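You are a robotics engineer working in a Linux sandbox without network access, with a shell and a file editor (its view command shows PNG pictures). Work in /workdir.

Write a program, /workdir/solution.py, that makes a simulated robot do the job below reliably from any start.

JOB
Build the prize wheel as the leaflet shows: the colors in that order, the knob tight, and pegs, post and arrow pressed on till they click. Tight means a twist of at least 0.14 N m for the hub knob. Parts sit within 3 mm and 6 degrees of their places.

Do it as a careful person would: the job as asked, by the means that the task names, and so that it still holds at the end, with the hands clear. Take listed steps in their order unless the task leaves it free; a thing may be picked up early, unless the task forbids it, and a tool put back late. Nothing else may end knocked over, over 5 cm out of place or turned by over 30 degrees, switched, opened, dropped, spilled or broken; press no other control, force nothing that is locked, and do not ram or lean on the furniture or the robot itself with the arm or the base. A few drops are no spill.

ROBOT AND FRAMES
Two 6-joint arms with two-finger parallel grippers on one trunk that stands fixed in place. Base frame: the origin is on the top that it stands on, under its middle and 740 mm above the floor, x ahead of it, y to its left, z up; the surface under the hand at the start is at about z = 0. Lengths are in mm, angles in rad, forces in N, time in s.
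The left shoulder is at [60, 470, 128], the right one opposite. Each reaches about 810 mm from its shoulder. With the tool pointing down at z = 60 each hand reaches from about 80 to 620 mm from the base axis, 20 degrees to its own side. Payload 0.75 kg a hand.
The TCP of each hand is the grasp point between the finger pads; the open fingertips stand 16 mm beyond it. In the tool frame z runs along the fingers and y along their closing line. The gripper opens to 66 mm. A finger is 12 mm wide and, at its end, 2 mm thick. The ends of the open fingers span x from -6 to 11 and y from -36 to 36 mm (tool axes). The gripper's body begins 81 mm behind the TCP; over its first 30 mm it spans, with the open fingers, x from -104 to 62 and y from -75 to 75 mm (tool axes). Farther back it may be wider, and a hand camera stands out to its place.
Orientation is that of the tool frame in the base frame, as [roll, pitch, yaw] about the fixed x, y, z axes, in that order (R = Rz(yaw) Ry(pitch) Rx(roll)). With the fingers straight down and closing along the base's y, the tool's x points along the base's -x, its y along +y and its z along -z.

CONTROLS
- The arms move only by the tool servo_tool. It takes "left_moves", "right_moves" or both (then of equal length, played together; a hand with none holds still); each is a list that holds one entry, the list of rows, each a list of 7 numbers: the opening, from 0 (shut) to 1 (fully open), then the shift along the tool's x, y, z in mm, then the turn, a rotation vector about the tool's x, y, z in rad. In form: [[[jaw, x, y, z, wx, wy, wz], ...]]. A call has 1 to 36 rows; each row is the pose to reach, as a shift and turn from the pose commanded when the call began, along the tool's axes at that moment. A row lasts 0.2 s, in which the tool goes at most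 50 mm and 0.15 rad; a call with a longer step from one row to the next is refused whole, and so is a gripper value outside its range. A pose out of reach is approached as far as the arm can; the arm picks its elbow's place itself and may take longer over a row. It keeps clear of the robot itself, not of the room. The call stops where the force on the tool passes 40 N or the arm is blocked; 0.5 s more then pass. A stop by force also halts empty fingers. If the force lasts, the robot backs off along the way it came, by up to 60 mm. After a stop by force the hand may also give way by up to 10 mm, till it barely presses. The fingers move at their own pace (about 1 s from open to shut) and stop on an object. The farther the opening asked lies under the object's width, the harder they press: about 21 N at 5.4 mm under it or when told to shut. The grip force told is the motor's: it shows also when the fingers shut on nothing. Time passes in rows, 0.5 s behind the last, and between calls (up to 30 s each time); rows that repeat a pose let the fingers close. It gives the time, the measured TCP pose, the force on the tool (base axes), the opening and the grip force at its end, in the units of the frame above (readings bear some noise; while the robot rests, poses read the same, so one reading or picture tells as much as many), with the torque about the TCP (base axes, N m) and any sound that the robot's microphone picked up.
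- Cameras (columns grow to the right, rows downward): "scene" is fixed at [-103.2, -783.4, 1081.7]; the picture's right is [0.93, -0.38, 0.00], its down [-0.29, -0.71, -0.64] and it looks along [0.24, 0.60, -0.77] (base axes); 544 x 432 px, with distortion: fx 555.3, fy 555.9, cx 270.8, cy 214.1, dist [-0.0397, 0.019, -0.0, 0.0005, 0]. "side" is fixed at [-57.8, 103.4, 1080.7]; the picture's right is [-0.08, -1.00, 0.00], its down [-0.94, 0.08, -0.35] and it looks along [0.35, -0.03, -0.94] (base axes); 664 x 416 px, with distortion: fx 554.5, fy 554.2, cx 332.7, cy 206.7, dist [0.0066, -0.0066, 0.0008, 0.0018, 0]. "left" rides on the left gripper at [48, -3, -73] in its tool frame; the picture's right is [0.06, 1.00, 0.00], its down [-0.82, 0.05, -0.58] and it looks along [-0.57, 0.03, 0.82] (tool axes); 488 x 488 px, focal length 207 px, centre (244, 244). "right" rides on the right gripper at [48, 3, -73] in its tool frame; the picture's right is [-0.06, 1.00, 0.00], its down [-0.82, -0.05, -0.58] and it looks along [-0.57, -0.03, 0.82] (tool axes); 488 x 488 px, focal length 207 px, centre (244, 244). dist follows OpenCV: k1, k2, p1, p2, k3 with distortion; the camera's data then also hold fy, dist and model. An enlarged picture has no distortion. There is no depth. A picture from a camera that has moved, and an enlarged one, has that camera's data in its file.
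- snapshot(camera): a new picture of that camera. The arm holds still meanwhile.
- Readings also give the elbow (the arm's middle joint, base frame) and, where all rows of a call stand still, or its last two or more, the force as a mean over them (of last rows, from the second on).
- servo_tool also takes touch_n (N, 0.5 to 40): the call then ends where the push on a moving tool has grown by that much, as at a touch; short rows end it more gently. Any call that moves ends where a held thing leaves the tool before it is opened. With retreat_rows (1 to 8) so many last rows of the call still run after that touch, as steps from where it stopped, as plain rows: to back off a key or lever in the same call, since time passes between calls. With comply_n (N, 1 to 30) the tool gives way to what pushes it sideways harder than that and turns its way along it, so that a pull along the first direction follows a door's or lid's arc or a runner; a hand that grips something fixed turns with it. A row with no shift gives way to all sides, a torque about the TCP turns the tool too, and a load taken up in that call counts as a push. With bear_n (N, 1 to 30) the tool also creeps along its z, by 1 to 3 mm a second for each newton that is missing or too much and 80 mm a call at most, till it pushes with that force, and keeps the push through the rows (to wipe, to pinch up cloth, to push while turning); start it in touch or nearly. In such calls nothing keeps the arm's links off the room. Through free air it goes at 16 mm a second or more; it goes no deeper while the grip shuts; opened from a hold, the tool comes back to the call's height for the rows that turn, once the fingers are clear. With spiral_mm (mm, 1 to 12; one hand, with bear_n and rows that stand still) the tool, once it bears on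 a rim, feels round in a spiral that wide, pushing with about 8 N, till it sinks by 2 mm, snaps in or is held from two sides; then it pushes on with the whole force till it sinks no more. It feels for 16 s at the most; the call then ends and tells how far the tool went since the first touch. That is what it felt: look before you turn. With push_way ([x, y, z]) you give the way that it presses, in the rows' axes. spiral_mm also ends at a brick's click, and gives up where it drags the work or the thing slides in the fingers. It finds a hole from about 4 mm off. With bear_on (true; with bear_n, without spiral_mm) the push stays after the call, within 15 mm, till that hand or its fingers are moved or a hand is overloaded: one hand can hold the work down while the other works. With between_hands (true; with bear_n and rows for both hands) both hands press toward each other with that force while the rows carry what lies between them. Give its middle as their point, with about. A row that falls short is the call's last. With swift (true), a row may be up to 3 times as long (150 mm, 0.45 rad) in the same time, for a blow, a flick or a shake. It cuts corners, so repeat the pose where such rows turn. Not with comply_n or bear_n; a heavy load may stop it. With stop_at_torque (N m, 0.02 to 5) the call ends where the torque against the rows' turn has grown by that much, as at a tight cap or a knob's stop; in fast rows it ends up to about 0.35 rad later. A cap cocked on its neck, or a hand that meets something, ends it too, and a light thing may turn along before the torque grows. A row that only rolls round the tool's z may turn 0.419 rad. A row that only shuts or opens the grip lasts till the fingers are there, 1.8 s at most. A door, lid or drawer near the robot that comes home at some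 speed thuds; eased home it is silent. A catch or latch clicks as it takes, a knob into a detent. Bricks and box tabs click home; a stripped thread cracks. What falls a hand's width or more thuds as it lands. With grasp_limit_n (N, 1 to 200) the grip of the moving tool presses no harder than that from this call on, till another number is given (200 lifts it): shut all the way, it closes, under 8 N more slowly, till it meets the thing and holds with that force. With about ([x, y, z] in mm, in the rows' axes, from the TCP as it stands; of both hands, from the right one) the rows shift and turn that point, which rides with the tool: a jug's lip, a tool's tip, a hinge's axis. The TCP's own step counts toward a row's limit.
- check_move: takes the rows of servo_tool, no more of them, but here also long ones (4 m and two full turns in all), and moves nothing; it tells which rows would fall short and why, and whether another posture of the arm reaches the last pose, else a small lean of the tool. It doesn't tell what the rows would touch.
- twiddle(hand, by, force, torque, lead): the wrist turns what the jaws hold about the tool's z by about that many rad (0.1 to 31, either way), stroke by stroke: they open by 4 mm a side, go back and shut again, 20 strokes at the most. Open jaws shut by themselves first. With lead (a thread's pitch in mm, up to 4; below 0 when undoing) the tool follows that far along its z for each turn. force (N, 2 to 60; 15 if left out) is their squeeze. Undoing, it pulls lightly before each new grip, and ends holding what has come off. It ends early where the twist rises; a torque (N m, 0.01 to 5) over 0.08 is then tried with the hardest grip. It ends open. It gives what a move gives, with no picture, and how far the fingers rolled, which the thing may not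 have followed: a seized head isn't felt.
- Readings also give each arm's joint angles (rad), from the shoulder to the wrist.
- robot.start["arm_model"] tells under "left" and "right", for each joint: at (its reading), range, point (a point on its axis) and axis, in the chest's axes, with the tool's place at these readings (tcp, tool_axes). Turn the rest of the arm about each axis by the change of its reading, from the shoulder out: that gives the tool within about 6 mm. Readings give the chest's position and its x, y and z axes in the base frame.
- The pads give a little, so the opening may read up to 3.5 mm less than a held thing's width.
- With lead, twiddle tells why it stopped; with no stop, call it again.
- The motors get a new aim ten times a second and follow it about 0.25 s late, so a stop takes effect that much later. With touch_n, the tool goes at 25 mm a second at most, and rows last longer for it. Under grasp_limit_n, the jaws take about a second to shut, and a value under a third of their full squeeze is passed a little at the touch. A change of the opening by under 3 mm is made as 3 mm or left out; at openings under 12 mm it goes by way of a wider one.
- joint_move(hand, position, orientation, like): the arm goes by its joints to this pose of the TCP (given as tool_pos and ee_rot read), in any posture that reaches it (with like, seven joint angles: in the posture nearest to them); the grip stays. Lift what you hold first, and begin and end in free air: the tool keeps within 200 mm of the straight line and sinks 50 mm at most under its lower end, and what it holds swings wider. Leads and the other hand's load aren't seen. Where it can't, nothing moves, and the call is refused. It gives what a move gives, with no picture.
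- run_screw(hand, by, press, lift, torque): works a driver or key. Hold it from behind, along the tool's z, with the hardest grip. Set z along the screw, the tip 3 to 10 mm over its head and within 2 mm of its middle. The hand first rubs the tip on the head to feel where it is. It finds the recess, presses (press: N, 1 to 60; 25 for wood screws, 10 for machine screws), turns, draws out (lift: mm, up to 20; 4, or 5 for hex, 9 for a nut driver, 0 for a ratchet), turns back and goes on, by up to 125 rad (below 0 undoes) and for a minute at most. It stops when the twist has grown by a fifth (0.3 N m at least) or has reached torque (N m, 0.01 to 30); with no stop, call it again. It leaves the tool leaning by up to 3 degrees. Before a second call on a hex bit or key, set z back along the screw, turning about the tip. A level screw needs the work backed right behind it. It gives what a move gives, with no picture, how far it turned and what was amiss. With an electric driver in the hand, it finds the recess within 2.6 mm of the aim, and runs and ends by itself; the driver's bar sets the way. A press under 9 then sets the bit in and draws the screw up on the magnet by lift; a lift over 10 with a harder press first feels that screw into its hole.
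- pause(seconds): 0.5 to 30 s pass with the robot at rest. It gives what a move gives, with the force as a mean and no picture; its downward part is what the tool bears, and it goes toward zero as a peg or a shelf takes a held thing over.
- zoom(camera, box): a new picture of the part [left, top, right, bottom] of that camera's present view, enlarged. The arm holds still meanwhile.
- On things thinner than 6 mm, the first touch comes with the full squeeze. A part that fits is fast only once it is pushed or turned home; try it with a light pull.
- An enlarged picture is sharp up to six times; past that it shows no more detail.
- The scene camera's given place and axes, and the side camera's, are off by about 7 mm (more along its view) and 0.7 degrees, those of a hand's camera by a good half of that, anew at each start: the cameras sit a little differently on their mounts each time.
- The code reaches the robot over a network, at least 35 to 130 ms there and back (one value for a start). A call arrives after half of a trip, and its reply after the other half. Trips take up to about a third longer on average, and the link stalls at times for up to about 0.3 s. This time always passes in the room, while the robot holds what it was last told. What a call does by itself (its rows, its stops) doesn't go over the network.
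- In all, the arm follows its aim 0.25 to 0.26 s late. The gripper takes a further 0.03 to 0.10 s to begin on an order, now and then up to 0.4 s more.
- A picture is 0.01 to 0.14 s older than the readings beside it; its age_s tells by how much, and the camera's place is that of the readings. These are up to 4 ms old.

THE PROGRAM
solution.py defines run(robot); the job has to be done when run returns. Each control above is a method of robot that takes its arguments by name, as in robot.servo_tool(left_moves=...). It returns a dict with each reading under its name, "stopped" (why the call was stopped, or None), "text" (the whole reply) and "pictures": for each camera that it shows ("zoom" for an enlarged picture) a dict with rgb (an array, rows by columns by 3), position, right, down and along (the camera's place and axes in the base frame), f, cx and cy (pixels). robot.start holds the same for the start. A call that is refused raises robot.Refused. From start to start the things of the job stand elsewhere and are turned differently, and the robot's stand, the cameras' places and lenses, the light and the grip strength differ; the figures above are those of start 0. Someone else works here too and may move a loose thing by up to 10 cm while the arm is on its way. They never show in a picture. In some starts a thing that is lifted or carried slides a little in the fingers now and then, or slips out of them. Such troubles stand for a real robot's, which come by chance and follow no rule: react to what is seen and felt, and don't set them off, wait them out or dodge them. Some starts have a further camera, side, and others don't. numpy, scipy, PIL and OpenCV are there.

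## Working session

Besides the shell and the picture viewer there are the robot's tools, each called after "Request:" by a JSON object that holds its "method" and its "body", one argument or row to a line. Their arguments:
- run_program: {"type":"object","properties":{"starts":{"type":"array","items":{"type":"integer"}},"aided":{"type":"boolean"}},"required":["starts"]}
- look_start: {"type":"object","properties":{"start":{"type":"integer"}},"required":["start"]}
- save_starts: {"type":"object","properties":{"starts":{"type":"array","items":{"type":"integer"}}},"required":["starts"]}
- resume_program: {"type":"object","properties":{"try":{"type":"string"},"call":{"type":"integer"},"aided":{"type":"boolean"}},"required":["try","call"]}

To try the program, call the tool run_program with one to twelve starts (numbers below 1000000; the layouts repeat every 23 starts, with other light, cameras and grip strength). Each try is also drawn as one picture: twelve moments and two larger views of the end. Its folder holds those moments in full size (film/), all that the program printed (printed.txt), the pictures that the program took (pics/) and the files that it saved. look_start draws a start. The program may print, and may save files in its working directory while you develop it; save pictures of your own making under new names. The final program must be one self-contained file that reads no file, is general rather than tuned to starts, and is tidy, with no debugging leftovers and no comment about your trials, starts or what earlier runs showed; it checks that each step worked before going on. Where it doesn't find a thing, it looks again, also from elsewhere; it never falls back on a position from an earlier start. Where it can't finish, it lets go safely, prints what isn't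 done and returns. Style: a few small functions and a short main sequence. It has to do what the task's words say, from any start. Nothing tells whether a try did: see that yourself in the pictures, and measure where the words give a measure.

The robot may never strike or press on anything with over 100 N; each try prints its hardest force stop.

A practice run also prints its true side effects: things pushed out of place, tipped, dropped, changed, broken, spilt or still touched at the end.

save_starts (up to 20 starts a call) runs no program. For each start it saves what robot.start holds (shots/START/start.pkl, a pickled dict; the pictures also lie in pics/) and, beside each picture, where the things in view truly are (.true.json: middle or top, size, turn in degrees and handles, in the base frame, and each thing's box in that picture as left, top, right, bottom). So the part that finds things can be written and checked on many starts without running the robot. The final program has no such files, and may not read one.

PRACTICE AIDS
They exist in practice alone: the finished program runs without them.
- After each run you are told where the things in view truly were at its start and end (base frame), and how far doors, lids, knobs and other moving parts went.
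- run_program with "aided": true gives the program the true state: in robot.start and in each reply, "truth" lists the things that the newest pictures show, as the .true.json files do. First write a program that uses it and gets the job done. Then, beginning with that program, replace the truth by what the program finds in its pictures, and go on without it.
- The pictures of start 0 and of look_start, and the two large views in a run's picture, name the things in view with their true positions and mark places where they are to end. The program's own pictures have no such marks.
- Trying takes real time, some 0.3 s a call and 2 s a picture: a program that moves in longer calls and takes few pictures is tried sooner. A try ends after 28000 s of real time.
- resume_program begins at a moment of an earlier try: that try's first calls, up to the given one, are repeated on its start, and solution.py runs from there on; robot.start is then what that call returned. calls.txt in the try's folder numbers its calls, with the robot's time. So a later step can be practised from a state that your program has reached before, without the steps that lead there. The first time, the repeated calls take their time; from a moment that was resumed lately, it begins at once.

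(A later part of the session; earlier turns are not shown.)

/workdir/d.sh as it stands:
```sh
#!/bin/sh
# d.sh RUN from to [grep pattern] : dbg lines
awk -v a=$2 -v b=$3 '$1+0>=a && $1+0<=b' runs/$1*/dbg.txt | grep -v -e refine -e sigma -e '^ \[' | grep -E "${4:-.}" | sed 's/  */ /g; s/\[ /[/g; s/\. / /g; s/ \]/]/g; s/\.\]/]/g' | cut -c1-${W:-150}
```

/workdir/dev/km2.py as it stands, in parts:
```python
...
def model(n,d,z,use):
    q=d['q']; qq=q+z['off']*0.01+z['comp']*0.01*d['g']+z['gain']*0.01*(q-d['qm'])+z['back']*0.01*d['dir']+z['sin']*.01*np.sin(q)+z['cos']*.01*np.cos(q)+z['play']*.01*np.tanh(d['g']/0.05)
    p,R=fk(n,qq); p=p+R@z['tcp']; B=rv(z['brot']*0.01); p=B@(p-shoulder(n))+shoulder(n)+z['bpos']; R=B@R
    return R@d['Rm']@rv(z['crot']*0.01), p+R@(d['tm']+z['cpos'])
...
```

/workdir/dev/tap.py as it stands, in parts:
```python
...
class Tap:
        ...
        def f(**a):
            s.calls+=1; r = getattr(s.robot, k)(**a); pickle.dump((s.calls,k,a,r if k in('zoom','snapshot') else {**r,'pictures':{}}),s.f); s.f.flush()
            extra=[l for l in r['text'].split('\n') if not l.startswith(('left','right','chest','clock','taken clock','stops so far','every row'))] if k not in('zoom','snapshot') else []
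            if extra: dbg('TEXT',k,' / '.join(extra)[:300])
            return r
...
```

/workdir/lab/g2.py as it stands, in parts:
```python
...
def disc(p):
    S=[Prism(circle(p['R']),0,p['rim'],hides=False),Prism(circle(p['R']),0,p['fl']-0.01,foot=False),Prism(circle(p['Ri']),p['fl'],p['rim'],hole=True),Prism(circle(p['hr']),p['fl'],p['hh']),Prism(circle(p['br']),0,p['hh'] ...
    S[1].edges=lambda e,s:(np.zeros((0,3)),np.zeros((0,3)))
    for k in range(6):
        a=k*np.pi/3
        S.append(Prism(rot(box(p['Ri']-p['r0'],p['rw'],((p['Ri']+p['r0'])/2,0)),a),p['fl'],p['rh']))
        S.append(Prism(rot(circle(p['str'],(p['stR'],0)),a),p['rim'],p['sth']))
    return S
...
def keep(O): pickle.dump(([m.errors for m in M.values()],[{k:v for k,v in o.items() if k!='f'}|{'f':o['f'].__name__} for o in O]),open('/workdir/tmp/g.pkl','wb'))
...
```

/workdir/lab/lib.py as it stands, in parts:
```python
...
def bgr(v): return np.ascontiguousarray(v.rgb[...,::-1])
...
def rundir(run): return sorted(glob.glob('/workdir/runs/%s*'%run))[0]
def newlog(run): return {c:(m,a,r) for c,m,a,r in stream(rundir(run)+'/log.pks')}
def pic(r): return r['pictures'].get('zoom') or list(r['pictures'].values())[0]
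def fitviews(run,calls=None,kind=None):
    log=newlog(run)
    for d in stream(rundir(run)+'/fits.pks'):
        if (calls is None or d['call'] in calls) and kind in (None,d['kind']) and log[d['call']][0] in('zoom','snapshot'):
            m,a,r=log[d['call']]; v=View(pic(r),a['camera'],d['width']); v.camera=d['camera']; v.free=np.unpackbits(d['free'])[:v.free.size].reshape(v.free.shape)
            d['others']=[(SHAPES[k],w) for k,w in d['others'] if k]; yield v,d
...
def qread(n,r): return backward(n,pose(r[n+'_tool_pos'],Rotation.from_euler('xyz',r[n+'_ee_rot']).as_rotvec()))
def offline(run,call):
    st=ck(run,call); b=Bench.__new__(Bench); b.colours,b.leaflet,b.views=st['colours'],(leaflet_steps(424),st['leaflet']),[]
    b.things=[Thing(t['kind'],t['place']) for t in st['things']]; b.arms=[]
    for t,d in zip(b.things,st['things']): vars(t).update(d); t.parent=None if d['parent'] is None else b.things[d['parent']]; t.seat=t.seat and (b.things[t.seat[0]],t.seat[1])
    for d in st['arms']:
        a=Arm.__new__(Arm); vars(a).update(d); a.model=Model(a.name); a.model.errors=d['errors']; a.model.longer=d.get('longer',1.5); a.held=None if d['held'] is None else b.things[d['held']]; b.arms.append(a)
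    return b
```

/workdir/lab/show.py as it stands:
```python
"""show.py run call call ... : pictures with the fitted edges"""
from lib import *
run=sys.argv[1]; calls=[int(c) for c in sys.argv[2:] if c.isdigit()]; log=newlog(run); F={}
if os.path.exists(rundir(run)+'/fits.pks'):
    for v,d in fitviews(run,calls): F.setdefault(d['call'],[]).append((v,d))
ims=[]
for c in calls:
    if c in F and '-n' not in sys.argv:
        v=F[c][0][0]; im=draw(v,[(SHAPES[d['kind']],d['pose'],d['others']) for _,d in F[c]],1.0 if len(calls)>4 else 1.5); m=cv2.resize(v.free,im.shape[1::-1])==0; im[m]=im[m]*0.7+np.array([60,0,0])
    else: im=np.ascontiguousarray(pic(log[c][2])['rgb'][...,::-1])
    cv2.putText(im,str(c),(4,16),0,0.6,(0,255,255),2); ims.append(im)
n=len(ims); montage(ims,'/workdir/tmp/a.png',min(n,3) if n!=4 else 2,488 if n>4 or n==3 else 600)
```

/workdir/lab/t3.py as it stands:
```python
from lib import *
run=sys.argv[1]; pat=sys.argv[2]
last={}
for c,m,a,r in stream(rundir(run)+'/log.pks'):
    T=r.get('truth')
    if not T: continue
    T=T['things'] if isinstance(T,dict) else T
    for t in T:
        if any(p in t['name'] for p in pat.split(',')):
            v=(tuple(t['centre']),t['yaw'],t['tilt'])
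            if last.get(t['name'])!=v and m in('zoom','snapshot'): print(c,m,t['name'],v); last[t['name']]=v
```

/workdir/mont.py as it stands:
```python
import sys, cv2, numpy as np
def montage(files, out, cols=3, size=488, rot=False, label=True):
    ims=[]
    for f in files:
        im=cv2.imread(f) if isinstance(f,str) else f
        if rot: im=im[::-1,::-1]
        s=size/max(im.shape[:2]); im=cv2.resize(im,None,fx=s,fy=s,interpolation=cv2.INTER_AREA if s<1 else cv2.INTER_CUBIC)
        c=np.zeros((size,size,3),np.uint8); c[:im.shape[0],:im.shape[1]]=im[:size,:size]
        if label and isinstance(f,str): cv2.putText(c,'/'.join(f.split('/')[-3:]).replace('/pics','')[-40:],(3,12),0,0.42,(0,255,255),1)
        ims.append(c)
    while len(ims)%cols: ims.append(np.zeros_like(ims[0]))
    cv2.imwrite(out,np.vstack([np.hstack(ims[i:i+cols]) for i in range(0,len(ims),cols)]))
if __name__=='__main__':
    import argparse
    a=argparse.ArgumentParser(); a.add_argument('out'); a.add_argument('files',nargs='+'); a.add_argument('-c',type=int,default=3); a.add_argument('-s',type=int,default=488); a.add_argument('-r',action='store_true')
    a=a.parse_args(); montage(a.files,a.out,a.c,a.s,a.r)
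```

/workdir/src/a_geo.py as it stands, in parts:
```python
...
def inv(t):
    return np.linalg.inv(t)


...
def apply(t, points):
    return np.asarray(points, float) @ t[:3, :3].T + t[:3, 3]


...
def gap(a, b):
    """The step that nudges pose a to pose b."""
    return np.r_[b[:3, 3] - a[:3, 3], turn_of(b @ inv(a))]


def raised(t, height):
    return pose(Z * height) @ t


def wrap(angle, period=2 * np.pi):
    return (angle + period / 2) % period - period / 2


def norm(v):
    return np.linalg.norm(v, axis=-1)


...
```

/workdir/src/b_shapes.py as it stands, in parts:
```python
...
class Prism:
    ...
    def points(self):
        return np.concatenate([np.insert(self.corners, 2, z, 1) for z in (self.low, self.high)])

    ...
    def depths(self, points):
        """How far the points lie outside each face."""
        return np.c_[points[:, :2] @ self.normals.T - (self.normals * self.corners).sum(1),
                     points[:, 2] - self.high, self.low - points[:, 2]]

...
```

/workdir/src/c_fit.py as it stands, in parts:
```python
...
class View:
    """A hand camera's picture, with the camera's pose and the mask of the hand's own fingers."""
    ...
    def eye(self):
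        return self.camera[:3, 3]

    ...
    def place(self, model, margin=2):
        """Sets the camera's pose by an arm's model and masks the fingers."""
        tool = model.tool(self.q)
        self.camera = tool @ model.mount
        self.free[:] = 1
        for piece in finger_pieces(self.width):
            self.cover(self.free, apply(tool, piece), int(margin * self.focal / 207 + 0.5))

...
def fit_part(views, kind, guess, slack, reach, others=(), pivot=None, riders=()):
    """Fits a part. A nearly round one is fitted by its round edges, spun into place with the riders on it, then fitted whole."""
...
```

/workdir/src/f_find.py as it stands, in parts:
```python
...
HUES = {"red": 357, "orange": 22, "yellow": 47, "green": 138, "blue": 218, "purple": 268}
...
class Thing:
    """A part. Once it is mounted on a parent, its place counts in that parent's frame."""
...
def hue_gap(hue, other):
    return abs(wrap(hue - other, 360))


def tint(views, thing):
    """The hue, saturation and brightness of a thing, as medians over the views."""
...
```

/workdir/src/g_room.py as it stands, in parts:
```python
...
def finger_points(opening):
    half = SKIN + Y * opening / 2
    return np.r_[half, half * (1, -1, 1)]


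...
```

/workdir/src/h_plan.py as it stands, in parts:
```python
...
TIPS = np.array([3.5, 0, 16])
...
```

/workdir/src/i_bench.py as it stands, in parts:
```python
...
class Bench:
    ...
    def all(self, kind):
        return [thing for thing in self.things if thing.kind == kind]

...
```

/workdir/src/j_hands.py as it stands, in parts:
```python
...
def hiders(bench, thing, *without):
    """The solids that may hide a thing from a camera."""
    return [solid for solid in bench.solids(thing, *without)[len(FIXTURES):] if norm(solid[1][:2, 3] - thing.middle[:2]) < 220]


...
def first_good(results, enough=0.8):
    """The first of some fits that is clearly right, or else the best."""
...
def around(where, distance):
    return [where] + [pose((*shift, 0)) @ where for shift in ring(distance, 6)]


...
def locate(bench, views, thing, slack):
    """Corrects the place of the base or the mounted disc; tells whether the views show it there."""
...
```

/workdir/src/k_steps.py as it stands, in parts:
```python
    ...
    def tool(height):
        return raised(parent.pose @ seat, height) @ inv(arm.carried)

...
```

```bash
cd /workdir/lab && cat > t4.py <<'E'
from lib import *
run=sys.argv[1]; a,b=int(sys.argv[2]),int(sys.argv[3]); ckc=int(sys.argv[4]); name=sys.argv[5]
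B=offline(run,ckc); arm=[x for x in B.arms if x.name==name][0]
log=newlog(run); disc=B.all('disc')[0]
for w in B.all('wedge')+B.all('peg'): print(w, w.place[:3,3], np.degrees(np.arctan2(w.place[1,3],w.place[0,3])))
for c in range(a,b):
    m,aa,r=log[c]
    if name+'_tool_pos' in r:
        q=qread(name,r); T=arm.model.tool(q); L=inv(disc.pose)@T
        P=apply(T,finger_points(r[name+'_gripper_width']))
        gaps={}
        for w in B.all('wedge'):
            d=w.shape[0].depths(apply(inv(w.pose),P)).max(1); gaps[w.colour]=d.min()
        k=min(gaps,key=gaps.get)
        print(c,m,apply(L,TIPS),L[:3,2],L[:3,1],r[name+'_gripper_width'],k,round(gaps[k],1),r[name+'_force'],q)
E
python3 t4.py 037_start0 929 966 964 left
```

```text
green wedge [-51.095  29.5     7.2  ] 150.00000000000003
yellow wedge [ 51.095 -29.5     7.2  ] -30.00000000000003
red wedge [-51.095 -29.5     7.2  ] -150.00000000000003
blue wedge [ -0.  -59.    7.2] -90.00000000000001
purple wedge [51.095 29.5    7.2  ] 29.999999999999954
orange wedge [ 0.  59.   7.2] 89.99999999999993
peg [-47.     81.406  12.   ] 119.99999999999999
peg [-47.    -81.406  12.   ] -120.00000000000007
peg [ 47.    -81.406  12.   ] -59.99999999999997
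peg [-94.   0.  12.] 180.0
peg [47.    81.406 12.   ] 60.000000000000036
peg [94.  0. 12.] 3.464774461509195e-14
929 servo_tool [93.811 -0.246 46.507] [ 0.012 -0.812 -0.583] [ 1.     0.016 -0.001] 12.0 purple 21.4 [0.8, -1.0, 4.4] [-0.573  0.76   1.15  -0.974  1.411  1.837]
932 servo_tool [95.309  0.007 39.315] [ 0.009 -0.816 -0.578] [ 1.     0.017 -0.01 ] 12.0 yellow 14.3 [-13.3, 9.3, 1.2] [-0.571  0.78   1.142 -0.981  1.411  1.841]
933 servo_tool [93.633 -1.034 40.854] [ 0.002 -0.82  -0.573] [ 1.     0.012 -0.014] 12.0 purple 15.6 [7.4, -5.0, 0.0] [-0.571  0.779  1.143 -0.985  1.42   1.841]
934 servo_tool [93.746 -1.202 41.059] [ 0.002 -0.82  -0.573] [ 1.     0.012 -0.014] 12.0 purple 15.8 [-6.4, 4.5, -0.7] [-0.572  0.779  1.142 -0.985  1.42   1.84 ]
935 servo_tool [95.707 -1.949 41.653] [ 0.011 -0.823 -0.568] [ 1.     0.019 -0.008] 12.0 purple 16.6 [8.2, -6.5, -0.1] [-0.572  0.779  1.143 -0.993  1.412  1.843]
936 servo_tool [95.1   -1.987 41.541] [ 0.009 -0.823 -0.568] [ 1.     0.017 -0.008] 12.0 yellow 16.3 [6.6, -4.1, -0.1] [-0.572  0.779  1.144 -0.993  1.413  1.845]
937 servo_tool [94.938 -1.966 41.436] [ 0.008 -0.823 -0.568] [ 1.     0.015 -0.008] 12.0 yellow 16.2 [11.3, -6.5, 0.0] [-0.572  0.779  1.143 -0.992  1.415  1.846]
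938 servo_tool [93.606 -0.905 39.818] [ 0.002 -0.818 -0.576] [ 1.    0.01 -0.01] 12.0 yellow 14.7 [6.3, -6.6, -1.4] [-0.572  0.779  1.144 -0.982  1.417  1.845]
939 servo_tool [93.768 -1.326 40.353] [ 0.004 -0.819 -0.573] [ 1.     0.011 -0.01 ] 12.0 purple 15.2 [-3.0, 2.0, -1.3] [-0.572  0.778  1.145 -0.985  1.416  1.846]
940 servo_tool [93.876 -1.131 40.454] [ 0.004 -0.819 -0.573] [ 1.     0.011 -0.01 ] 12.0 purple 15.3 [-2.6, 2.6, -2.0] [-0.572  0.779  1.145 -0.985  1.416  1.845]
941 servo_tool [94.771 -1.69  41.112] [ 0.008 -0.822 -0.57 ] [ 1.     0.015 -0.008] 12.0 yellow 16.0 [12.1, -7.0, -0.7] [-0.572  0.779  1.144 -0.99   1.414  1.846]
942 servo_tool [94.746 -1.83  41.012] [ 0.008 -0.822 -0.57 ] [ 1.     0.015 -0.008] 12.0 purple 15.9 [8.0, -5.0, -0.4] [-0.572  0.779  1.145 -0.99   1.413  1.846]
943 servo_tool [93.438 -1.961 39.48 ] [ 0.005 -0.822 -0.57 ] [ 1.     0.016 -0.014] 12.0 purple 14.4 [6.8, -3.7, -1.4] [-0.572  0.778  1.151 -0.991  1.413  1.846]
944 servo_tool [93.414 -1.969 39.579] [ 0.003 -0.822 -0.57 ] [ 1.     0.014 -0.014] 12.0 purple 14.5 [-0.6, -0.1, -1.4] [-0.572  0.779  1.149 -0.99   1.415  1.846]
945 servo_tool [93.194 -0.77  38.47 ] [ 0.003 -0.815 -0.579] [ 1.     0.013 -0.013] 12.0 purple 13.4 [-9.0, 6.7, -2.2] [-0.573  0.778  1.149 -0.979  1.413  1.843]
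946 servo_tool [94.379 -1.017 39.231] [ 0.008 -0.818 -0.576] [ 1.     0.017 -0.011] 12.0 purple 14.2 [-5.3, 4.6, -1.2] [-0.572  0.778  1.148 -0.984  1.41   1.843]
947 servo_tool [94.48  -1.087 39.437] [ 0.01  -0.818 -0.576] [ 1.     0.019 -0.01 ] 12.0 purple 14.4 [-0.2, 0.7, -1.7] [-0.572  0.776  1.151 -0.985  1.407  1.844]
948 servo_tool [95.327 -1.506 40.278] [ 0.009 -0.819 -0.574] [ 1.     0.019 -0.01 ] 12.0 purple 15.2 [-12.3, 7.1, -2.1] [-0.573  0.779  1.143 -0.986  1.41   1.84 ]
949 servo_tool [95.383 -1.59  40.583] [ 0.009 -0.819 -0.574] [ 1.     0.019 -0.01 ] 12.0 purple 15.5 [-1.0, 0.4, -1.1] [-0.573  0.779  1.142 -0.986  1.411  1.839]
950 servo_tool [95.297 -1.671 40.597] [ 0.009 -0.82  -0.572] [ 1.     0.018 -0.01 ] 12.0 purple 15.5 [9.0, -5.2, 0.4] [-0.572  0.779  1.143 -0.988  1.411  1.841]
951 servo_tool [94.22  -2.02  40.987] [ 0.003 -0.82  -0.572] [ 1.     0.01  -0.008] 12.0 purple 15.8 [5.8, -4.1, -0.7] [-0.573  0.78   1.142 -0.987  1.417  1.846]
952 servo_tool [94.081 -1.993 41.086] [ 0.003 -0.82  -0.572] [ 1.     0.01  -0.008] 12.0 purple 15.9 [-2.0, 0.9, -1.1] [-0.573  0.779  1.143 -0.987  1.417  1.846]
953 servo_tool [94.138 -2.077 41.087] [ 0.003 -0.82  -0.572] [ 1.     0.01  -0.008] 12.0 purple 15.9 [-1.3, 1.8, -0.4] [-0.573  0.779  1.142 -0.987  1.417  1.846]
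954 servo_tool [93.503 -1.063 39.897] [ 0.002 -0.816 -0.578] [ 1.     0.011 -0.011] 12.0 yellow 14.7 [-10.5, 6.2, -1.9] [-0.573  0.777  1.145 -0.979  1.415  1.842]
955 servo_tool [94.987 -1.22  39.329] [ 0.011 -0.816 -0.578] [ 1.     0.017 -0.005] 12.0 purple 14.2 [11.8, -8.0, 0.7] [-0.573  0.777  1.148 -0.983  1.406  1.847]
956 servo_tool [95.058 -1.58  39.768] [ 0.011 -0.819 -0.574] [ 1.     0.017 -0.006] 12.0 purple 14.7 [9.2, -5.6, 0.1] [-0.573  0.778  1.147 -0.987  1.407  1.847]
957 servo_tool [93.93  -1.684 33.416] [ 0.002 -0.82  -0.572] [ 1.     0.017 -0.021] 12.0 purple 8.4 [-11.6, 6.9, 3.9] [-0.572  0.791  1.148 -0.989  1.41   1.846]
958 servo_tool [94.028 -1.623 33.113] [ 0.002 -0.82  -0.572] [ 1.     0.016 -0.02 ] 12.0 purple 8.1 [-2.6, 1.1, 5.0] [-0.572  0.791  1.148 -0.989  1.409  1.848]
959 servo_tool [94.209 -0.959 30.66 ] [ 0.002 -0.818 -0.575] [ 1.     0.017 -0.021] 12.0 purple 5.7 [-2.8, 1.5, 6.8] [-0.572  0.795  1.147 -0.985  1.407  1.848]
960 servo_tool [94.186 -0.575 27.516] [ 0.    -0.817 -0.577] [ 1.     0.017 -0.023] 12.0 purple 2.6 [-2.4, 1.1, 9.1] [-0.572  0.8    1.147 -0.984  1.405  1.851]
961 servo_tool [94.112  0.133 22.678] [-0.002 -0.818 -0.576] [ 0.999  0.022 -0.034] 12.0 purple -0.2 [-7.0, 3.4, 10.6] [-0.57   0.809  1.148 -0.985  1.403  1.848]
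962 servo_tool [94.216 -0.087 23.622] [-0.001 -0.82  -0.572] [ 0.999  0.023 -0.036] 12.0 purple 0.6 [-10.0, 6.4, 2.8] [-0.569  0.809  1.148 -0.989  1.405  1.847]
963 servo_tool [96.454  1.101 24.075] [ 0.008 -0.821 -0.57 ] [ 0.999  0.031 -0.031] 20.4 purple -0.3 [4.1, -2.8, -0.6] [-0.567  0.81   1.145 -0.994  1.4    1.848]
964 servo_tool [90.713 -1.619 89.021] [-0.013 -0.818 -0.575] [ 0.999  0.014 -0.042] 21.9 purple 63.4 [-0.8, 0.2, -8.2] [-0.573  0.724  1.077 -0.966  1.5    1.714]
```

```bash
cd /workdir/lab && python3 show.py 037_start0 928 931 1121 1123
```

```text
(no output)
```

View /workdir/tmp/a.png

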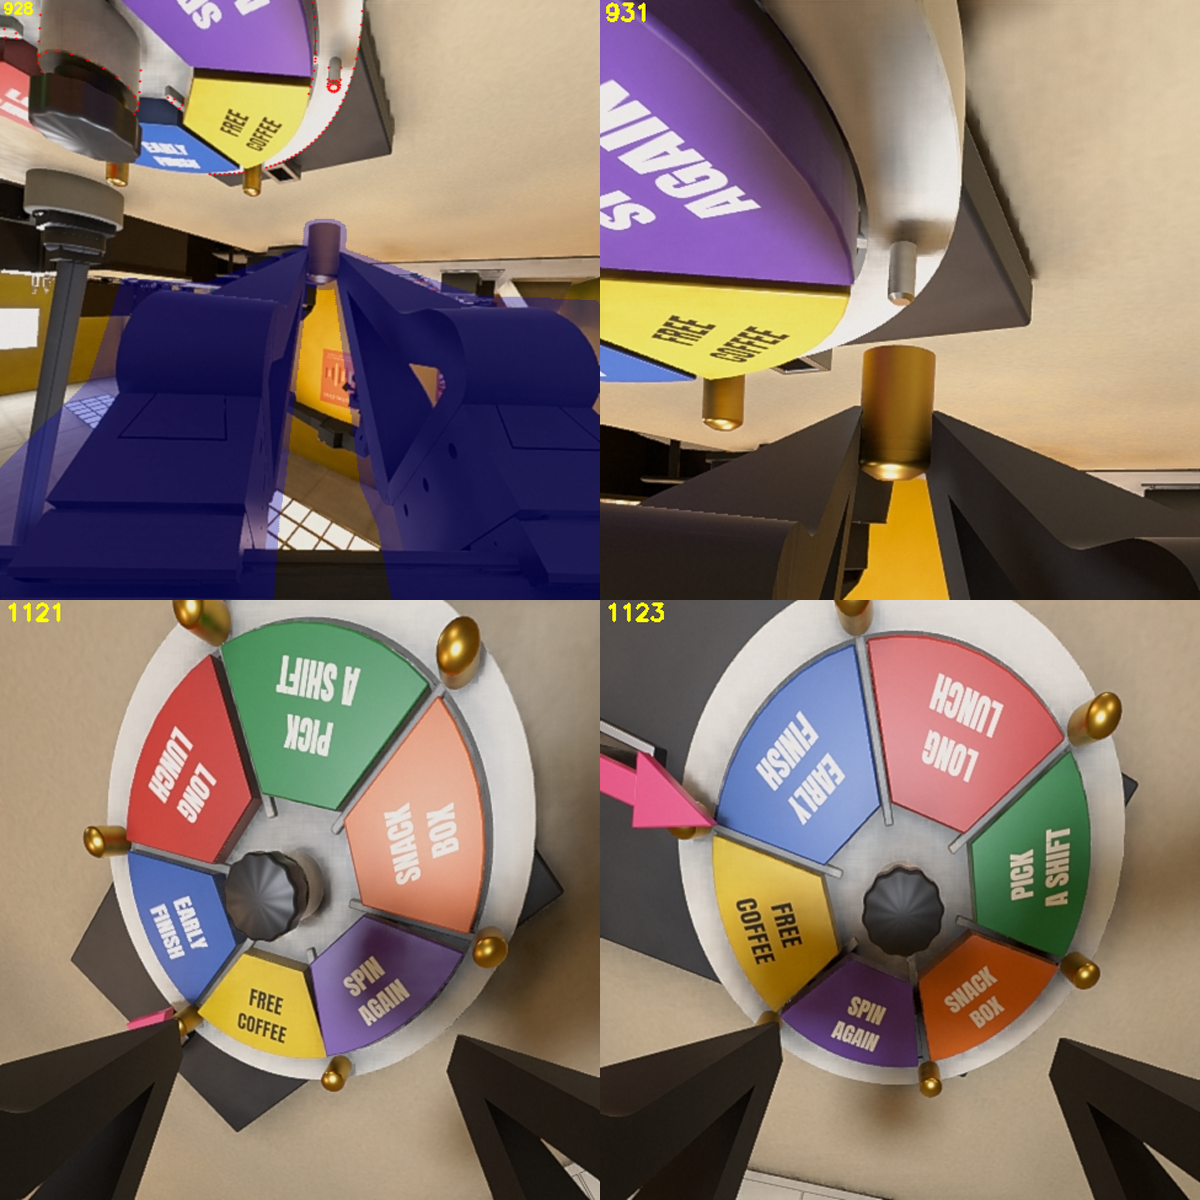

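```bash
cd /workdir/lab && cat > s1.py <<'E'
from lib import *
import re,collections
def dbg(*a): pass
import lib; lib.dbg=dbg
def cases(run):
    L=collections.defaultdict(list)
    for l in open(rundir(run)+'/dbg.txt'):
        m=re.match(r'\s*(\d+) seat (\w+) wedge',l)
        if m: L[int(m[1])].append(m[2])
    cks=sorted(int(f.split('_')[-1][:-4]) for f in glob.glob(rundir(run)+'/ck_*.pkl'))
    log=newlog(run)
    for c,cols in L.items():
        if len(cols)>=6:
            k=max(x for x in cks if x<=c); B=offline(run,k)
            if sum(w.parent is not None for w in B.all('wedge'))<6: continue
            zs=[i for i in range(c-12,c+1) if log[i][0]=='zoom'][-3:]; V=[]
            for i in zs:
                m,a,r=log[i]; v=View(pic(r),a['camera'],66); v.place([x for x in B.arms if x.name==a['camera']][0].model); V.append(v)
            T=r['truth']; T=T['things'] if isinstance(T,dict) else T
            yield c,B,V,{t['name'].split()[0]:(t['centre'][2],t['tilt']) for t in T}
if __name__=='__main__':
  for run in sys.argv[1:]:
    for c,B,V,T in cases(run):
        disc=B.all('disc')[0]; locate(B,V,disc,3); locate(B,V,disc,1); keep=disc.pose
        riders=[r for r in B.things if r.parent is disc]
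        for v in V:
            r=fit_part([v],'disc',keep,(2,2,1,0.005,0.005,0.02),3,hiders(B,disc,*riders),riders=[(r.shape,r.place) for r in riders])
            v.camera=keep@inv(r.pose)@v.camera
        for w in B.all('wedge'):
            r=first_good(fit_part(V,'wedge',g,(2,2,1.5,0.05,0.05,0.05),4,hiders(B,w)) for g in around(w.pose,5)+[raised(w.pose,5)])
            off=gap(np.eye(4),inv(w.pose)@r.pose); top=w.shape[0].points[15:]; d=apply(inv(w.pose)@r.pose,top)-top
            print(run,c,w.colour[:4],T.get(w.colour),'%.2f'%r.share,off.round(2),'zmax %.1f xy %.1f'%(d[:,2].max(),norm(d[:,:2]).max()))
E
python3 s1.py 037_start0 037_start8 037_start9 036_start2 036_start4 036_start6
```

```text
037_start0 696 gree (44.0, 0) 0.93 [-0.14 -0.56  1.02 -0.01  0.08 -0.01] zmax 3.2 xy 1.4
037_start0 696 yell (44.0, 0) 0.96 [ 0.91 -0.52 -0.69 -0.01  0.04 -0.01] zmax 0.5 xy 1.9
037_start0 696 red (44.0, 0) 0.95 [ 0.67  0.89 -0.88  0.    0.04 -0.  ] zmax 0.1 xy 1.6
037_start0 696 blue (44.0, 0) 0.98 [ 0.33  0.48  0.35  0.    0.04 -0.  ] zmax 1.5 xy 1.1
037_start0 696 purp (44.0, 0) 0.92 [ 0.36 -0.67  0.49 -0.    0.03 -0.  ] zmax 1.4 xy 1.1
037_start0 696 oran (44.0, 0) 0.95 [ 0.29 -0.09 -0.26  0.02  0.02  0.01] zmax 0.5 xy 0.9
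037_start0 1126 gree (44.0, 0) 0.84 [-0.94  0.11  1.02  0.01  0.05  0.  ] zmax 2.4 xy 0.3
037_start0 1126 yell (44.0, 0) 0.93 [-0.29 -0.15 -0.2  -0.    0.04 -0.  ] zmax 0.9 xy 0.4
037_start0 1126 red (44.0, 0) 0.91 [-0.79 -0.09  0.23  0.    0.04 -0.  ] zmax 1.2 xy 0.4
037_start0 1126 blue (44.0, 0) 0.88 [-0.36  0.5  -0.8  -0.    0.02  0.  ] zmax -0.2 xy 0.6
037_start0 1126 purp (47.0, 6) 0.85 [-0.92 -1.37  2.72 -0.05  0.02 -0.07] zmax 4.4 xy 3.8
037_start0 1126 oran (44.0, 0) 0.96 [-0.72 -0.06 -0.21  0.01  0.04 -0.  ] zmax 0.9 xy 0.3
037_start8 736 purp (44.0, 0) 0.83 [ 0.98 -0.04 -0.72  0.01 -0.03  0.  ] zmax 0.2 xy 0.6
037_start8 736 gree (44.0, 0) 0.92 [-0.03 -0.64  0.68 -0.01  0.02 -0.  ] zmax 1.4 xy 0.7
037_start8 736 oran (44.0, 0) 0.97 [ 0.91 -0.44 -0.25  0.01  0.04 -0.01] zmax 0.7 xy 2.1
037_start8 736 blue (44.0, 0) 0.99 [ 1.    0.15 -0.32 -0.    0.02  0.01] zmax 0.3 xy 1.6
037_start8 736 yell (44.0, 0) 0.99 [ 1.18  0.2  -0.3   0.    0.02 -0.  ] zmax 0.3 xy 1.5
037_start8 736 red (44.0, 0) 0.99 [ 1.04  0.48 -0.37  0.    0.02  0.01] zmax 0.0 xy 1.6
037_start8 1110 purp (44.0, 0) 0.97 [-0.1   0.03 -0.29  0.    0.02 -0.  ] zmax 0.2 xy 0.2
037_start8 1110 gree (44.0, 0) 0.99 [ 0.18  0.18 -0.52  0.    0.02 -0.  ] zmax -0.0 xy 0.5
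037_start8 1110 oran (44.0, 0) 0.95 [ 0.13 -0.19 -0.38  0.    0.03 -0.  ] zmax 0.4 xy 0.6
037_start8 1110 blue (44.0, 0) 0.99 [ 0.32  0.41 -0.36 -0.    0.02 -0.  ] zmax 0.2 xy 0.7
037_start8 1110 yell (44.0, 0) 1.00 [ 0.31  0.46 -0.28  0.01  0.02  0.  ] zmax 0.4 xy 0.9
037_start8 1110 red (44.0, 0) 0.97 [ 0.09  0.11 -0.34  0.    0.02  0.  ] zmax 0.1 xy 0.5
037_start9 652 gree (44.0, 0) 0.90 [ 0.45 -0.13 -1.07 -0.03 -0.02 -0.01] zmax 0.2 xy 0.5
037_start9 652 purp (44.0, 0) 0.92 [ 1.11 -0.15 -0.43 -0.03 -0.02 -0.01] zmax 1.1 xy 1.3
037_start9 652 yell (44.0, 0) 0.96 [ 0.76 -0.26 -0.64 -0.    0.05 -0.01] zmax 0.6 xy 1.8
037_start9 652 oran (44.0, 0) 0.90 [0.05 0.75 1.54 0.02 0.05 0.01] zmax 3.1 xy 1.2
037_start9 652 blue (44.0, 0) 0.95 [ 0.55  0.49 -1.59  0.02  0.03  0.01] zmax -0.5 xy 1.4
037_start9 652 red (44.0, 0) 0.98 [ 0.4   0.72 -0.31 -0.    0.03  0.01] zmax 0.4 xy 1.4
037_start9 1191 gree (44.0, 0) 0.93 [-0.26 -0.1  -0.57  0.    0.04  0.  ] zmax 0.5 xy 0.4
037_start9 1191 purp (44.0, 0) 0.90 [ 0.42 -0.05 -0.96  0.03 -0.01  0.01] zmax 0.5 xy 0.9
037_start9 1191 yell (44.0, 0) 0.93 [ 0.57 -0.45 -0.6  -0.    0.05 -0.01] zmax 0.8 xy 1.8
037_start9 1191 oran (44.0, 0) 0.88 [ 0.29  0.61  0.08  0.03  0.02 -0.  ] zmax 1.1 xy 0.7
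037_start9 1191 blue (44.0, 0) 0.92 [ 0.51 -0.06 -1.95 -0.    0.02  0.01] zmax -1.4 xy 1.1
037_start9 1191 red (44.0, 0) 0.94 [-0.34 -0.1  -0.66 -0.01  0.03 -0.01] zmax 0.4 xy 0.5
```

```bash
cd /workdir && for r in 037_start0 037_start7 037_start8 037_start9; do W=120 ./d.sh $r 0 2000 'seat' | awk '{c[$1]++; l[NR]=$0; k[NR]=$1} END{for(i=1;i<=NR;i++) if(c[k[i]]<4) print l[i]}'; done; W=150 ./d.sh 037_start7 240 330 'seat|TROUBLE|plan|roll|exam'
```

```text
 150 seat bearing 142 0.96 [0.28 0.3 0.65 -0.01 -0.02 -0] True
 178 seat disc 516 0.99 [-0.44 -0.01 0.65 0 -0 0] True
 248 seat knob 135 0.96 [-0.19 0.09 -0.03 -0.01 -0 0] False
 248 TROUBLE the knob is not on its seat
 261 seat knob 139 0.95 [0.47 -0.69 -0.39 -0.01 -0.04 0] True
 382 seat knob 125 0.95 [0.23 -0.45 0.16 0 0.01 0.01] True
 418 seat green wedge 121 0.95 [-0.4 -0.47 -1.17 -0.07 0.02 -0.01] True
 444 seat yellow wedge 130 0.99 [0.15 -0.65 -0.67 0 0.01 0] True
 583 seat red wedge 133 1.0 [-0.15 0.25 -1.05 -0.01 0.01 -0.01] True
 610 seat blue wedge 107 0.91 [-0.28 1.16 -1.95 0.07 -0 -0.02] True
 646 seat purple wedge 124 1.0 [-0.45 -0.64 -2.17 0.02 -0.02 0] True
 689 seat orange wedge 101 0.85 [-0.33 -0.69 -1.37 -0.08 -0.03 0.01] True
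 145 seat bearing 146 1.0 [0.94 -0.72 0.31 -0.02 -0.02 -0.02] True
 180 seat disc 483 0.96 [0.37 0 0.73 -0 -0.01 -0.1] True
 230 seat knob 121 0.97 [-0.5 0.35 -0.62 0.03 -0 -0] False
 230 TROUBLE the knob is not on its seat
 243 seat knob 135 0.96 [0.59 0.29 -0.61 0 -0.02 -0.01] True
 367 seat knob 128 0.93 [-1.02 -0.2 0.32 -0 -0.01 0] False
 367 TROUBLE the knob is not on its seat
 380 seat knob 129 0.93 [0.34 0.19 -0.67 -0.01 -0.02 -0.01] True
 395 seat knob 126 0.91 [-0.3 0.26 -0.29 -0.02 0.01 -0] False
 395 TROUBLE the knob is not on its seat
 409 seat knob 133 0.92 [-0.04 -0.05 -0.4 -0.02 0 -0.01] True
 423 seat knob 127 0.92 [-0.3 0.36 -0.26 -0.02 0.01 -0] False
 423 TROUBLE the knob is not on its seat
 437 seat knob 131 0.91 [0.16 0.34 -0.56 -0 -0.01 -0] True
 452 seat knob 134 0.97 [-0.38 0.31 -0.26 -0.01 0.01 -0] False
 452 TROUBLE the knob is not on its seat
 466 seat knob 128 0.89 [0.01 -0.16 -0.29 -0.02 -0 -0.02] True
 482 seat knob 126 0.91 [-0.23 0.34 -0.1 -0.01 0.01 -0] False
 482 TROUBLE the knob is not on its seat
 496 seat knob 128 0.93 [0.16 0.05 -0.58 -0.02 0 -0.01] True
 511 seat knob 126 0.91 [-0.31 0.36 -0.16 -0.01 0.01 -0] False
 511 TROUBLE the knob is not on its seat
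 525 seat knob 129 0.9 [0.4 0.1 -0.55 -0.01 -0.02 -0.02] True
 539 seat knob 122 0.88 [-0.36 0.37 -0.19 -0.01 0.01 -0] False
 539 TROUBLE the knob is not on its seat
 553 seat knob 125 0.87 [-0.15 0.22 -0.44 -0.02 0.01 -0.01] True
 102 seat bearing 151 0.98 [0 0.54 0.4 0.01 -0.01 0.02] True
 140 seat disc 452 0.98 [0.48 -0.12 1.13 -0 0.01 -0] True
 168 seat knob 125 1.0 [-0.29 0.47 -0.66 0.04 -0.01 -0.01] True
 298 seat knob 138 1.0 [-0.32 0.35 0.14 -0.01 -0.01 0.28] False
 298 TROUBLE the knob is not on its seat
 311 seat knob 134 0.97 [-0.18 0.67 -0.05 0.01 0 -0.25] True
 327 seat knob 134 0.97 [-0.16 0.59 -0.3 -0.01 0.01 -0.28] True
 358 seat purple wedge 133 1.0 [0.1 0.03 -0.98 -0.01 0 -0] True
 385 seat green wedge 134 1.0 [-0.08 -0.57 -0.08 -0 -0 0] True
 532 seat orange wedge 119 0.92 [0.46 0.04 -0.35 0.01 -0.02 0] True
 580 seat blue wedge 117 0.95 [0.12 -0.2 -1.41 -0.01 0.01 0.01] True
 608 seat yellow wedge 115 0.91 [0.04 0.17 -0.99 -0.03 0.02 -0] True
 728 seat red wedge 105 0.85 [-0.68 -0.24 2.35 -0.03 0 0] True
 217 seat bearing 142 0.95 [-0.27 0.21 1.03 -0.01 -0.01 -0.02] True
 247 seat disc 431 0.97 [0.04 -0.48 1.03 -0 -0 -0.02] True
 271 seat knob 136 0.96 [0.12 0.64 0.18 -0.01 -0 0.01] True
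 392 seat knob 131 0.95 [0.57 0.47 0.16 -0 0.01 0.01] True
 431 seat green wedge 122 0.99 [-1.08 -0.11 -2.37 0 -0.01 0] True
 460 seat purple wedge 116 0.98 [0.02 -0.45 -0.16 0.04 0.03 -0] True
 486 seat yellow wedge 123 0.98 [0.11 -0.36 -0.63 0.01 0.01 0] True
 569 seat orange wedge 122 0.93 [-0.65 -0.09 0.2 -0.02 0.06 -0.02] True
 595 seat blue wedge 121 0.95 [-0.43 0.29 -0.61 -0.04 -0.01 -0] True
 644 seat red wedge 116 0.95 [-0.47 0.44 -2.08 0.01 -0.02 0] True
 243 seat knob 135 0.96 [0.59 0.29 -0.61 0 -0.02 -0.01] True
 259 roll 6.29 0.04 32.0 [338.8 -14.83 86.12]
 271 roll 5.17 0.09 32.4 [338.7 -15.13 85.32]
 282 roll 4.06 0.07 32.7 [338.58 -15.32 82.72]
 293 roll 2.94 0.06 32.0 [338.79 -15.03 80.62]
 304 roll 1.83 0.03 32.2 [338.69 -15.02 79.71]
 316 roll 0.93 0.12 32.7 [337.47 -15.23 78.93]
 324 roll 0.72 0.06 32.7 [338.67 -15.12 78.62]
```

```bash
cd /workdir/lab && cat > k1.py <<'E'
from lib import *
ims=[]
for run in ['037_start7','037_start0','037_start8','037_start9','036_start2','036_start4','036_start6']:
    seen=set()
    for v,d in fitviews(run,kind='knob'):
        if d['call'] in seen: continue
        seen.add(d['call']); t=Thing('knob',d['pose']); print(run,d['call'],round(d['pose'][2,3]),tint([v],t))
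        if (run,d['call']) in (('037_start7',230),('037_start0',248),('037_start8',298)): ims.append(cv2.resize(bgr(v),(400,400)))
cv2.imwrite('../tmp/a.png',np.hstack(ims))
E
python3 k1.py
```

```text
037_start7 182 1 [37.5    0.19   0.165]
037_start7 185 1 [36.     0.405  0.145]
037_start7 191 109 [34.737  0.704  0.106]
037_start7 193 108 [39.     0.741  0.106]
037_start7 200 1 [36.923  0.481  0.106]
037_start7 203 1 [32.308  0.722  0.071]
037_start7 211 108 [30.     0.8    0.039]
037_start7 213 109 [30.     0.8    0.039]
037_start7 216 83 [30.     0.75   0.031]
037_start7 230 70 [30.     0.706  0.067]
037_start7 367 63 [34.286  0.7    0.078]
037_start7 395 62 [32.308  0.591  0.086]
037_start7 423 63 [32.308  0.565  0.09 ]
037_start7 452 63 [32.308  0.591  0.086]
037_start7 482 63 [32.     0.6    0.098]
037_start7 511 63 [32.308  0.591  0.086]
037_start7 539 63 [30.     0.545  0.086]
037_start0 221 1 [26.667  0.214  0.165]
037_start0 224 1 [31.765  0.5    0.133]
037_start0 232 109 [30.     0.6    0.078]
037_start0 234 108 [35.294  0.68   0.098]
037_start0 237 85 [35.294  0.654  0.102]
037_start0 248 69 [35.294  0.63   0.106]
037_start0 382 62 [26.667  0.281  0.125]
037_start8 143 1 [32.727  0.256  0.169]
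037_start8 146 0 [37.5    0.571  0.11 ]
037_start8 152 113 [38.571  0.609  0.09 ]
037_start8 154 111 [38.571  0.583  0.094]
037_start8 157 86 [40.     0.6    0.098]
037_start8 168 69 [38.823  0.5    0.133]
037_start8 298 62 [38.571  0.519  0.106]
037_start8 327 62 [30.     0.231  0.204]
037_start9 249 1 [33.333  0.209  0.169]
037_start9 252 1 [35.     0.3    0.157]
037_start9 258 109 [32.308  0.371  0.137]
037_start9 260 111 [38.571  0.5    0.11 ]
037_start9 263 86 [33.75   0.5    0.125]
037_start9 271 70 [38.571  0.437  0.125]
037_start9 392 62 [40.     0.113  0.208]
036_start2 181 0 [33.75   0.421  0.149]
036_start2 184 0 [40.909  0.611  0.141]
036_start2 192 110 [38.571  0.636  0.086]
036_start2 194 109 [41.053  0.613  0.122]
036_start2 197 86 [41.053  0.633  0.118]
036_start2 204 70 [41.053  0.655  0.114]
036_start2 324 62 [40.     0.207  0.114]
036_start4 176 2 [26.667  0.173  0.204]
036_start4 179 1 [28.     0.357  0.165]
036_start4 195 111 [27.692  0.433  0.118]
036_start4 197 109 [36.923  0.481  0.106]
036_start4 200 85 [34.286  0.452  0.122]
036_start4 210 69 [31.765  0.472  0.141]
036_start4 334 62 [30.     0.217  0.18 ]
036_start6 151 1 [22.5    0.229  0.137]
036_start6 154 1 [36.     0.323  0.122]
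036_start6 162 110 [27.692  0.5    0.102]
036_start6 164 110 [34.286  0.538  0.102]
036_start6 167 87 [34.286  0.583  0.094]
036_start6 175 70 [37.5    0.471  0.133]
036_start6 297 63 [24.     0.143  0.137]
```

View /workdir/tmp/a.png

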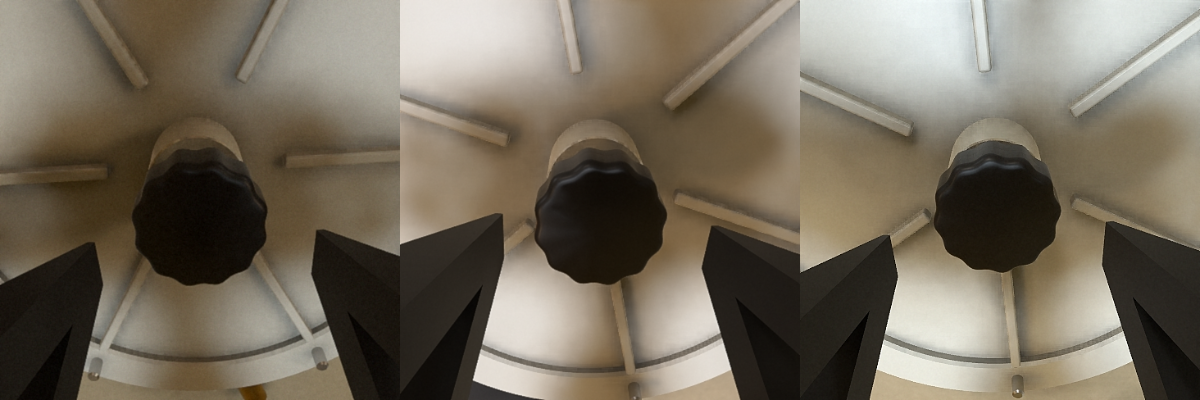

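```bash
cd /workdir/lab && cat > k2.py <<'E'
from lib import *
import collections
R=collections.defaultdict(list)
for run in ['037_start7','037_start0','037_start8','037_start9','036_start2','036_start4','036_start6']:
    last={}
    for v,d in fitviews(run):
        if d['pivot'] is None and d['kind']!='leaflet': last[d['call'],d['kind']]=v,d
    for (c,k),(v,d) in last.items():
        if k in('disc','base') and d['slack'][2]==0.7: continue
        t=Thing(k,d['pose']); h=tint([v],t); 
        if k=='wedge': k='wedge '+min(HUES,key=lambda n:hue_gap(HUES[n],h[0]))
        R[k].append(h)
for k,v in sorted(R.items()):
    v=np.array(v); c=v[:,1]*v[:,2]; s=c/np.maximum(v[:,2],0.35)
    print(k,len(v),'hue',np.percentile(wrap(v[:,0]-v[0,0],360)+v[0,0],[0,5,95,100]).round(),'sat',np.percentile(v[:,1],[0,5,95,100]).round(2),'val',np.percentile(v[:,2],[0,5,95,100]).round(2),'s2',np.percentile(s,[0,5,95,100]).round(2))
E
python3 k2.py
```

```text
arrow 15 hue [349. 350. 355. 357.] sat [0.62 0.67 0.76 0.77] val [0.49 0.5  0.85 0.89] s2 [0.62 0.67 0.76 0.77]
bearing 22 hue [ 27.  30. 177. 220.] sat [0.01 0.02 0.54 0.6 ] val [0.14 0.17 0.63 0.99] s2 [0.01 0.02 0.49 0.49]
disc 21 hue [ 32.  32.  93. 146.] sat [0.03 0.04 0.14 0.15] val [0.69 0.69 0.92 0.99] s2 [0.03 0.04 0.14 0.15]
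knob 37 hue [22. 26. 40. 41.] sat [0.11 0.17 0.7  0.72] val [0.07 0.08 0.2  0.21] s2 [0.06 0.07 0.19 0.25]
peg 116 hue [33. 34. 39. 41.] sat [0.49 0.81 0.95 0.98] val [0.16 0.37 0.68 0.72] s2 [0.22 0.81 0.95 0.98]
post 10 hue [12. 20. 54. 55.] sat [0.02 0.02 0.42 0.45] val [0.26 0.28 0.93 0.97] s2 [0.02 0.02 0.34 0.34]
wedge blue 22 hue [211. 212. 222. 223.] sat [0.25 0.45 0.6  0.62] val [0.26 0.3  0.6  0.63] s2 [0.24 0.37 0.6  0.62]
wedge green 21 hue [102. 108. 136. 143.] sat [0.36 0.38 0.66 0.67] val [0.24 0.25 0.71 0.72] s2 [0.36 0.38 0.58 0.66]
wedge orange 29 hue [19. 19. 25. 34.] sat [0.3  0.61 0.98 0.98] val [0.44 0.55 0.92 0.98] s2 [0.3  0.61 0.98 0.98]
wedge purple 25 hue [255. 261. 300. 304.] sat [0.3  0.32 0.49 0.51] val [0.25 0.28 0.78 0.78] s2 [0.3  0.3  0.49 0.51]
wedge red 20 hue [-2. -1.  7.  8.] sat [0.36 0.41 0.86 0.87] val [0.45 0.47 0.98 0.99] s2 [0.36 0.41 0.86 0.87]
wedge yellow 19 hue [39. 40. 45. 46.] sat [0.66 0.69 0.98 0.99] val [0.48 0.51 0.87 1.  ] s2 [0.66 0.69 0.98 0.99]
```

```bash
cd /workdir && W=170 ./d.sh 037_start0 1000 1120 | grep -v push; cd lab; python3 t3.py 037_start0 arrow; python3 show.py 037_start0 1051 1054 1060 1063
```

```text
1004 hover 10 3.83 [-0.36 0.08 -0.18]
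1011 TEXT servo_tool heard: snap
1014 CHECKPOINT post cpu 317
1023 TROUBLE no hand can take the arrow
1023 CHECKPOINT trouble cpu 318
1037 locate disc 889 0.93 [-0.15 0.07 0.36 -0 -0 0.05]
1037 locate base 268 0.98 [0.47 -0.14 -0.69 -0 -0 -0]
1037 locate disc 898 0.93 [-0.5 0.15 0.36 -0.01 -0 0]
1040 examine arrow 226 0.88 [0.6 0.04 -0.11 0 -0 -0]
1049 plan arrow left 24 5.0 ('RELAY', array([135 , -22.57]))
1051 examine arrow 303 0.94 [0.02 -0.11 0.5 -0 0 0]
1054 examine arrow 278 0.89 [0.13 -0.29 -0.17 -0 0 -0.01]
1056 hover 1 3.41 [0.73 -0.21 -0.21]
1057 sink [-0.51 0.05 -0.32]
1058 grip 15.6 21.1
1060 hold arrow 198 0.9 [-3.99 -0 -1.25 0 -0.66 0] 15.6 SLID
1062 hold arrow 211 0.82 [-0.1 0.02 0.15 0 0 0] 15.6 
1066 CHECKPOINT arrow cpu 337
1066 plan arrow right 0 0.6 
1069 examine arrow 157 0.57 [0.06 -7.94 -0.23 -0 0 -0.03]
1072 found again? arrow [135 0] [135.43 -11.53 6.21] 1.0
1075 examine arrow 149 0.85 [-0.39 0.44 -0.21 -0 0 -0]
1075 plan arrow right 0 0.6 
1077 examine arrow 239 0.87 [-0.44 -0.38 0.36 -0 -0 -0.01]
1080 examine arrow 261 0.88 [0.26 -0.68 0.04 0 0 0]
1082 hover 1 2.31 [0.09 0.28 -0.02]
1083 sink [0.86 0.3 0.67]
1084 grip 15.6 21.0
1086 hold arrow 193 0.87 [-1.53 0 -0.28 -0 -0 -0.01] 15.6 
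1088 hold arrow 183 0.83 [-1.44 0.1 -0.75 -0 0 -0.01] 15.6 
1089 locate base 127 0.96 [0.27 -0.69 -0.46 0 -0 -0]
1091 hold arrow 195 0.89 [-1.43 0.14 -0.85 -0 0 -0.01] 15.6 
1092 locate base 254 0.91 [0 -0.39 -0.92 -0 -0 -0]
1094 hover 1 3.05 [-0.18 0.04 -0.01]
1099 RETRY arrow
1101 hold arrow 186 0.85 [-1.35 0.09 -0.8 -0 0.01 -0.01] 15.6 
1102 locate base 128 0.95 [-0.26 0.34 -0.72 0 -0 0]
1104 hold arrow 193 0.87 [-1.38 0.09 -0.94 -0 0 -0.01] 15.6 
1105 locate base 258 0.91 [-0.02 -0.24 -0.94 -0 -0 -0]
1107 hover 1 1.75 [-0.2 0.03 -0.01]
1115 TEXT servo_tool heard: snap
1118 CHECKPOINT arrow cpu 355Traceback (most recent call last):
  File "/workdir/lab/show.py", line 10, in <module>
    else: im=np.ascontiguousarray(pic(log[c][2])['rgb'][...,::-1])
                                  ~~~^^^^^^^^^^^
  File "/workdir/lab/lib.py", line 39, in pic
    def pic(r): return r['pictures'].get('zoom') or list(r['pictures'].values())[0]
                                                    ~~~~~~~~~~~~~~~~~~~~~~~~~~~~^^^
IndexError: list index out of range
```

View /workdir/tmp/a.png

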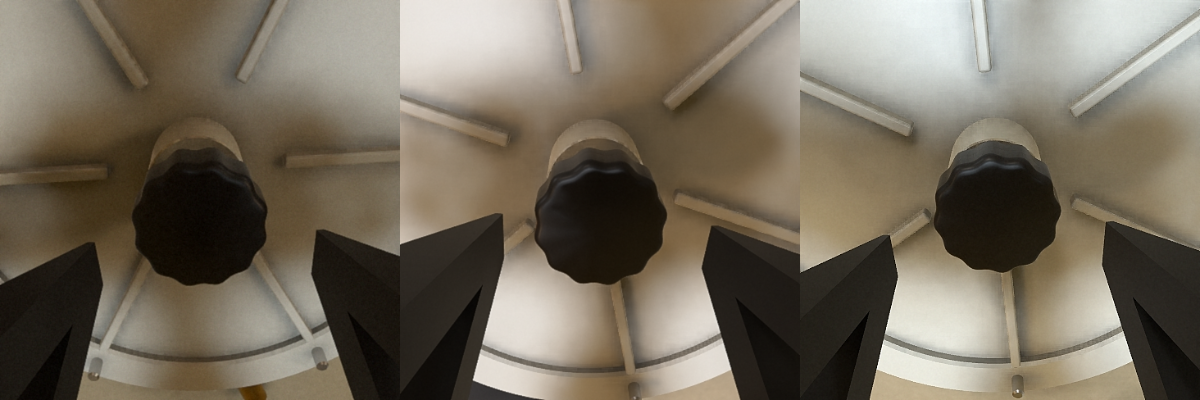

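```bash
cd /workdir/lab; python3 show.py 037_start0 1051 1054 1060 1062 1091 1092; cd ..;  W=170 ./d.sh 037_start0 1094 1118 push
```

```text
1096 push 3 [0.08 -0.48 9.64] [-2.9, -7.1, 6.0]
1097 push 6 [0.09 -0.58 9.64] [4.8, 7.4, 16.3]
1098 push 9 [0.06 -0.61 9.62] [5.3, 7.8, 18.1]
1109 push 3 [0.99 -0.55 9.09] [-2.1, -3.7, 4.7]
1110 push 6 [1 -0.52 9.1] [-2.4, -3.3, 5.8]
1111 push 9 [1.03 0.21 3.48] [4.7, 5.9, 7.7]
1112 push 12 [1 0.11 2.95] [-1.9, -3.7, 12.6]
1113 push 15 [0.91 -0 2.85] [4.7, 7.3, 18.6]
1114 push 18 [0.91 -0.1 2.85] [-2.6, -6.7, 16.0]
1115 push 21 [1.09 -0.17 1.93] [2.0, 0.6, 20.1]
```

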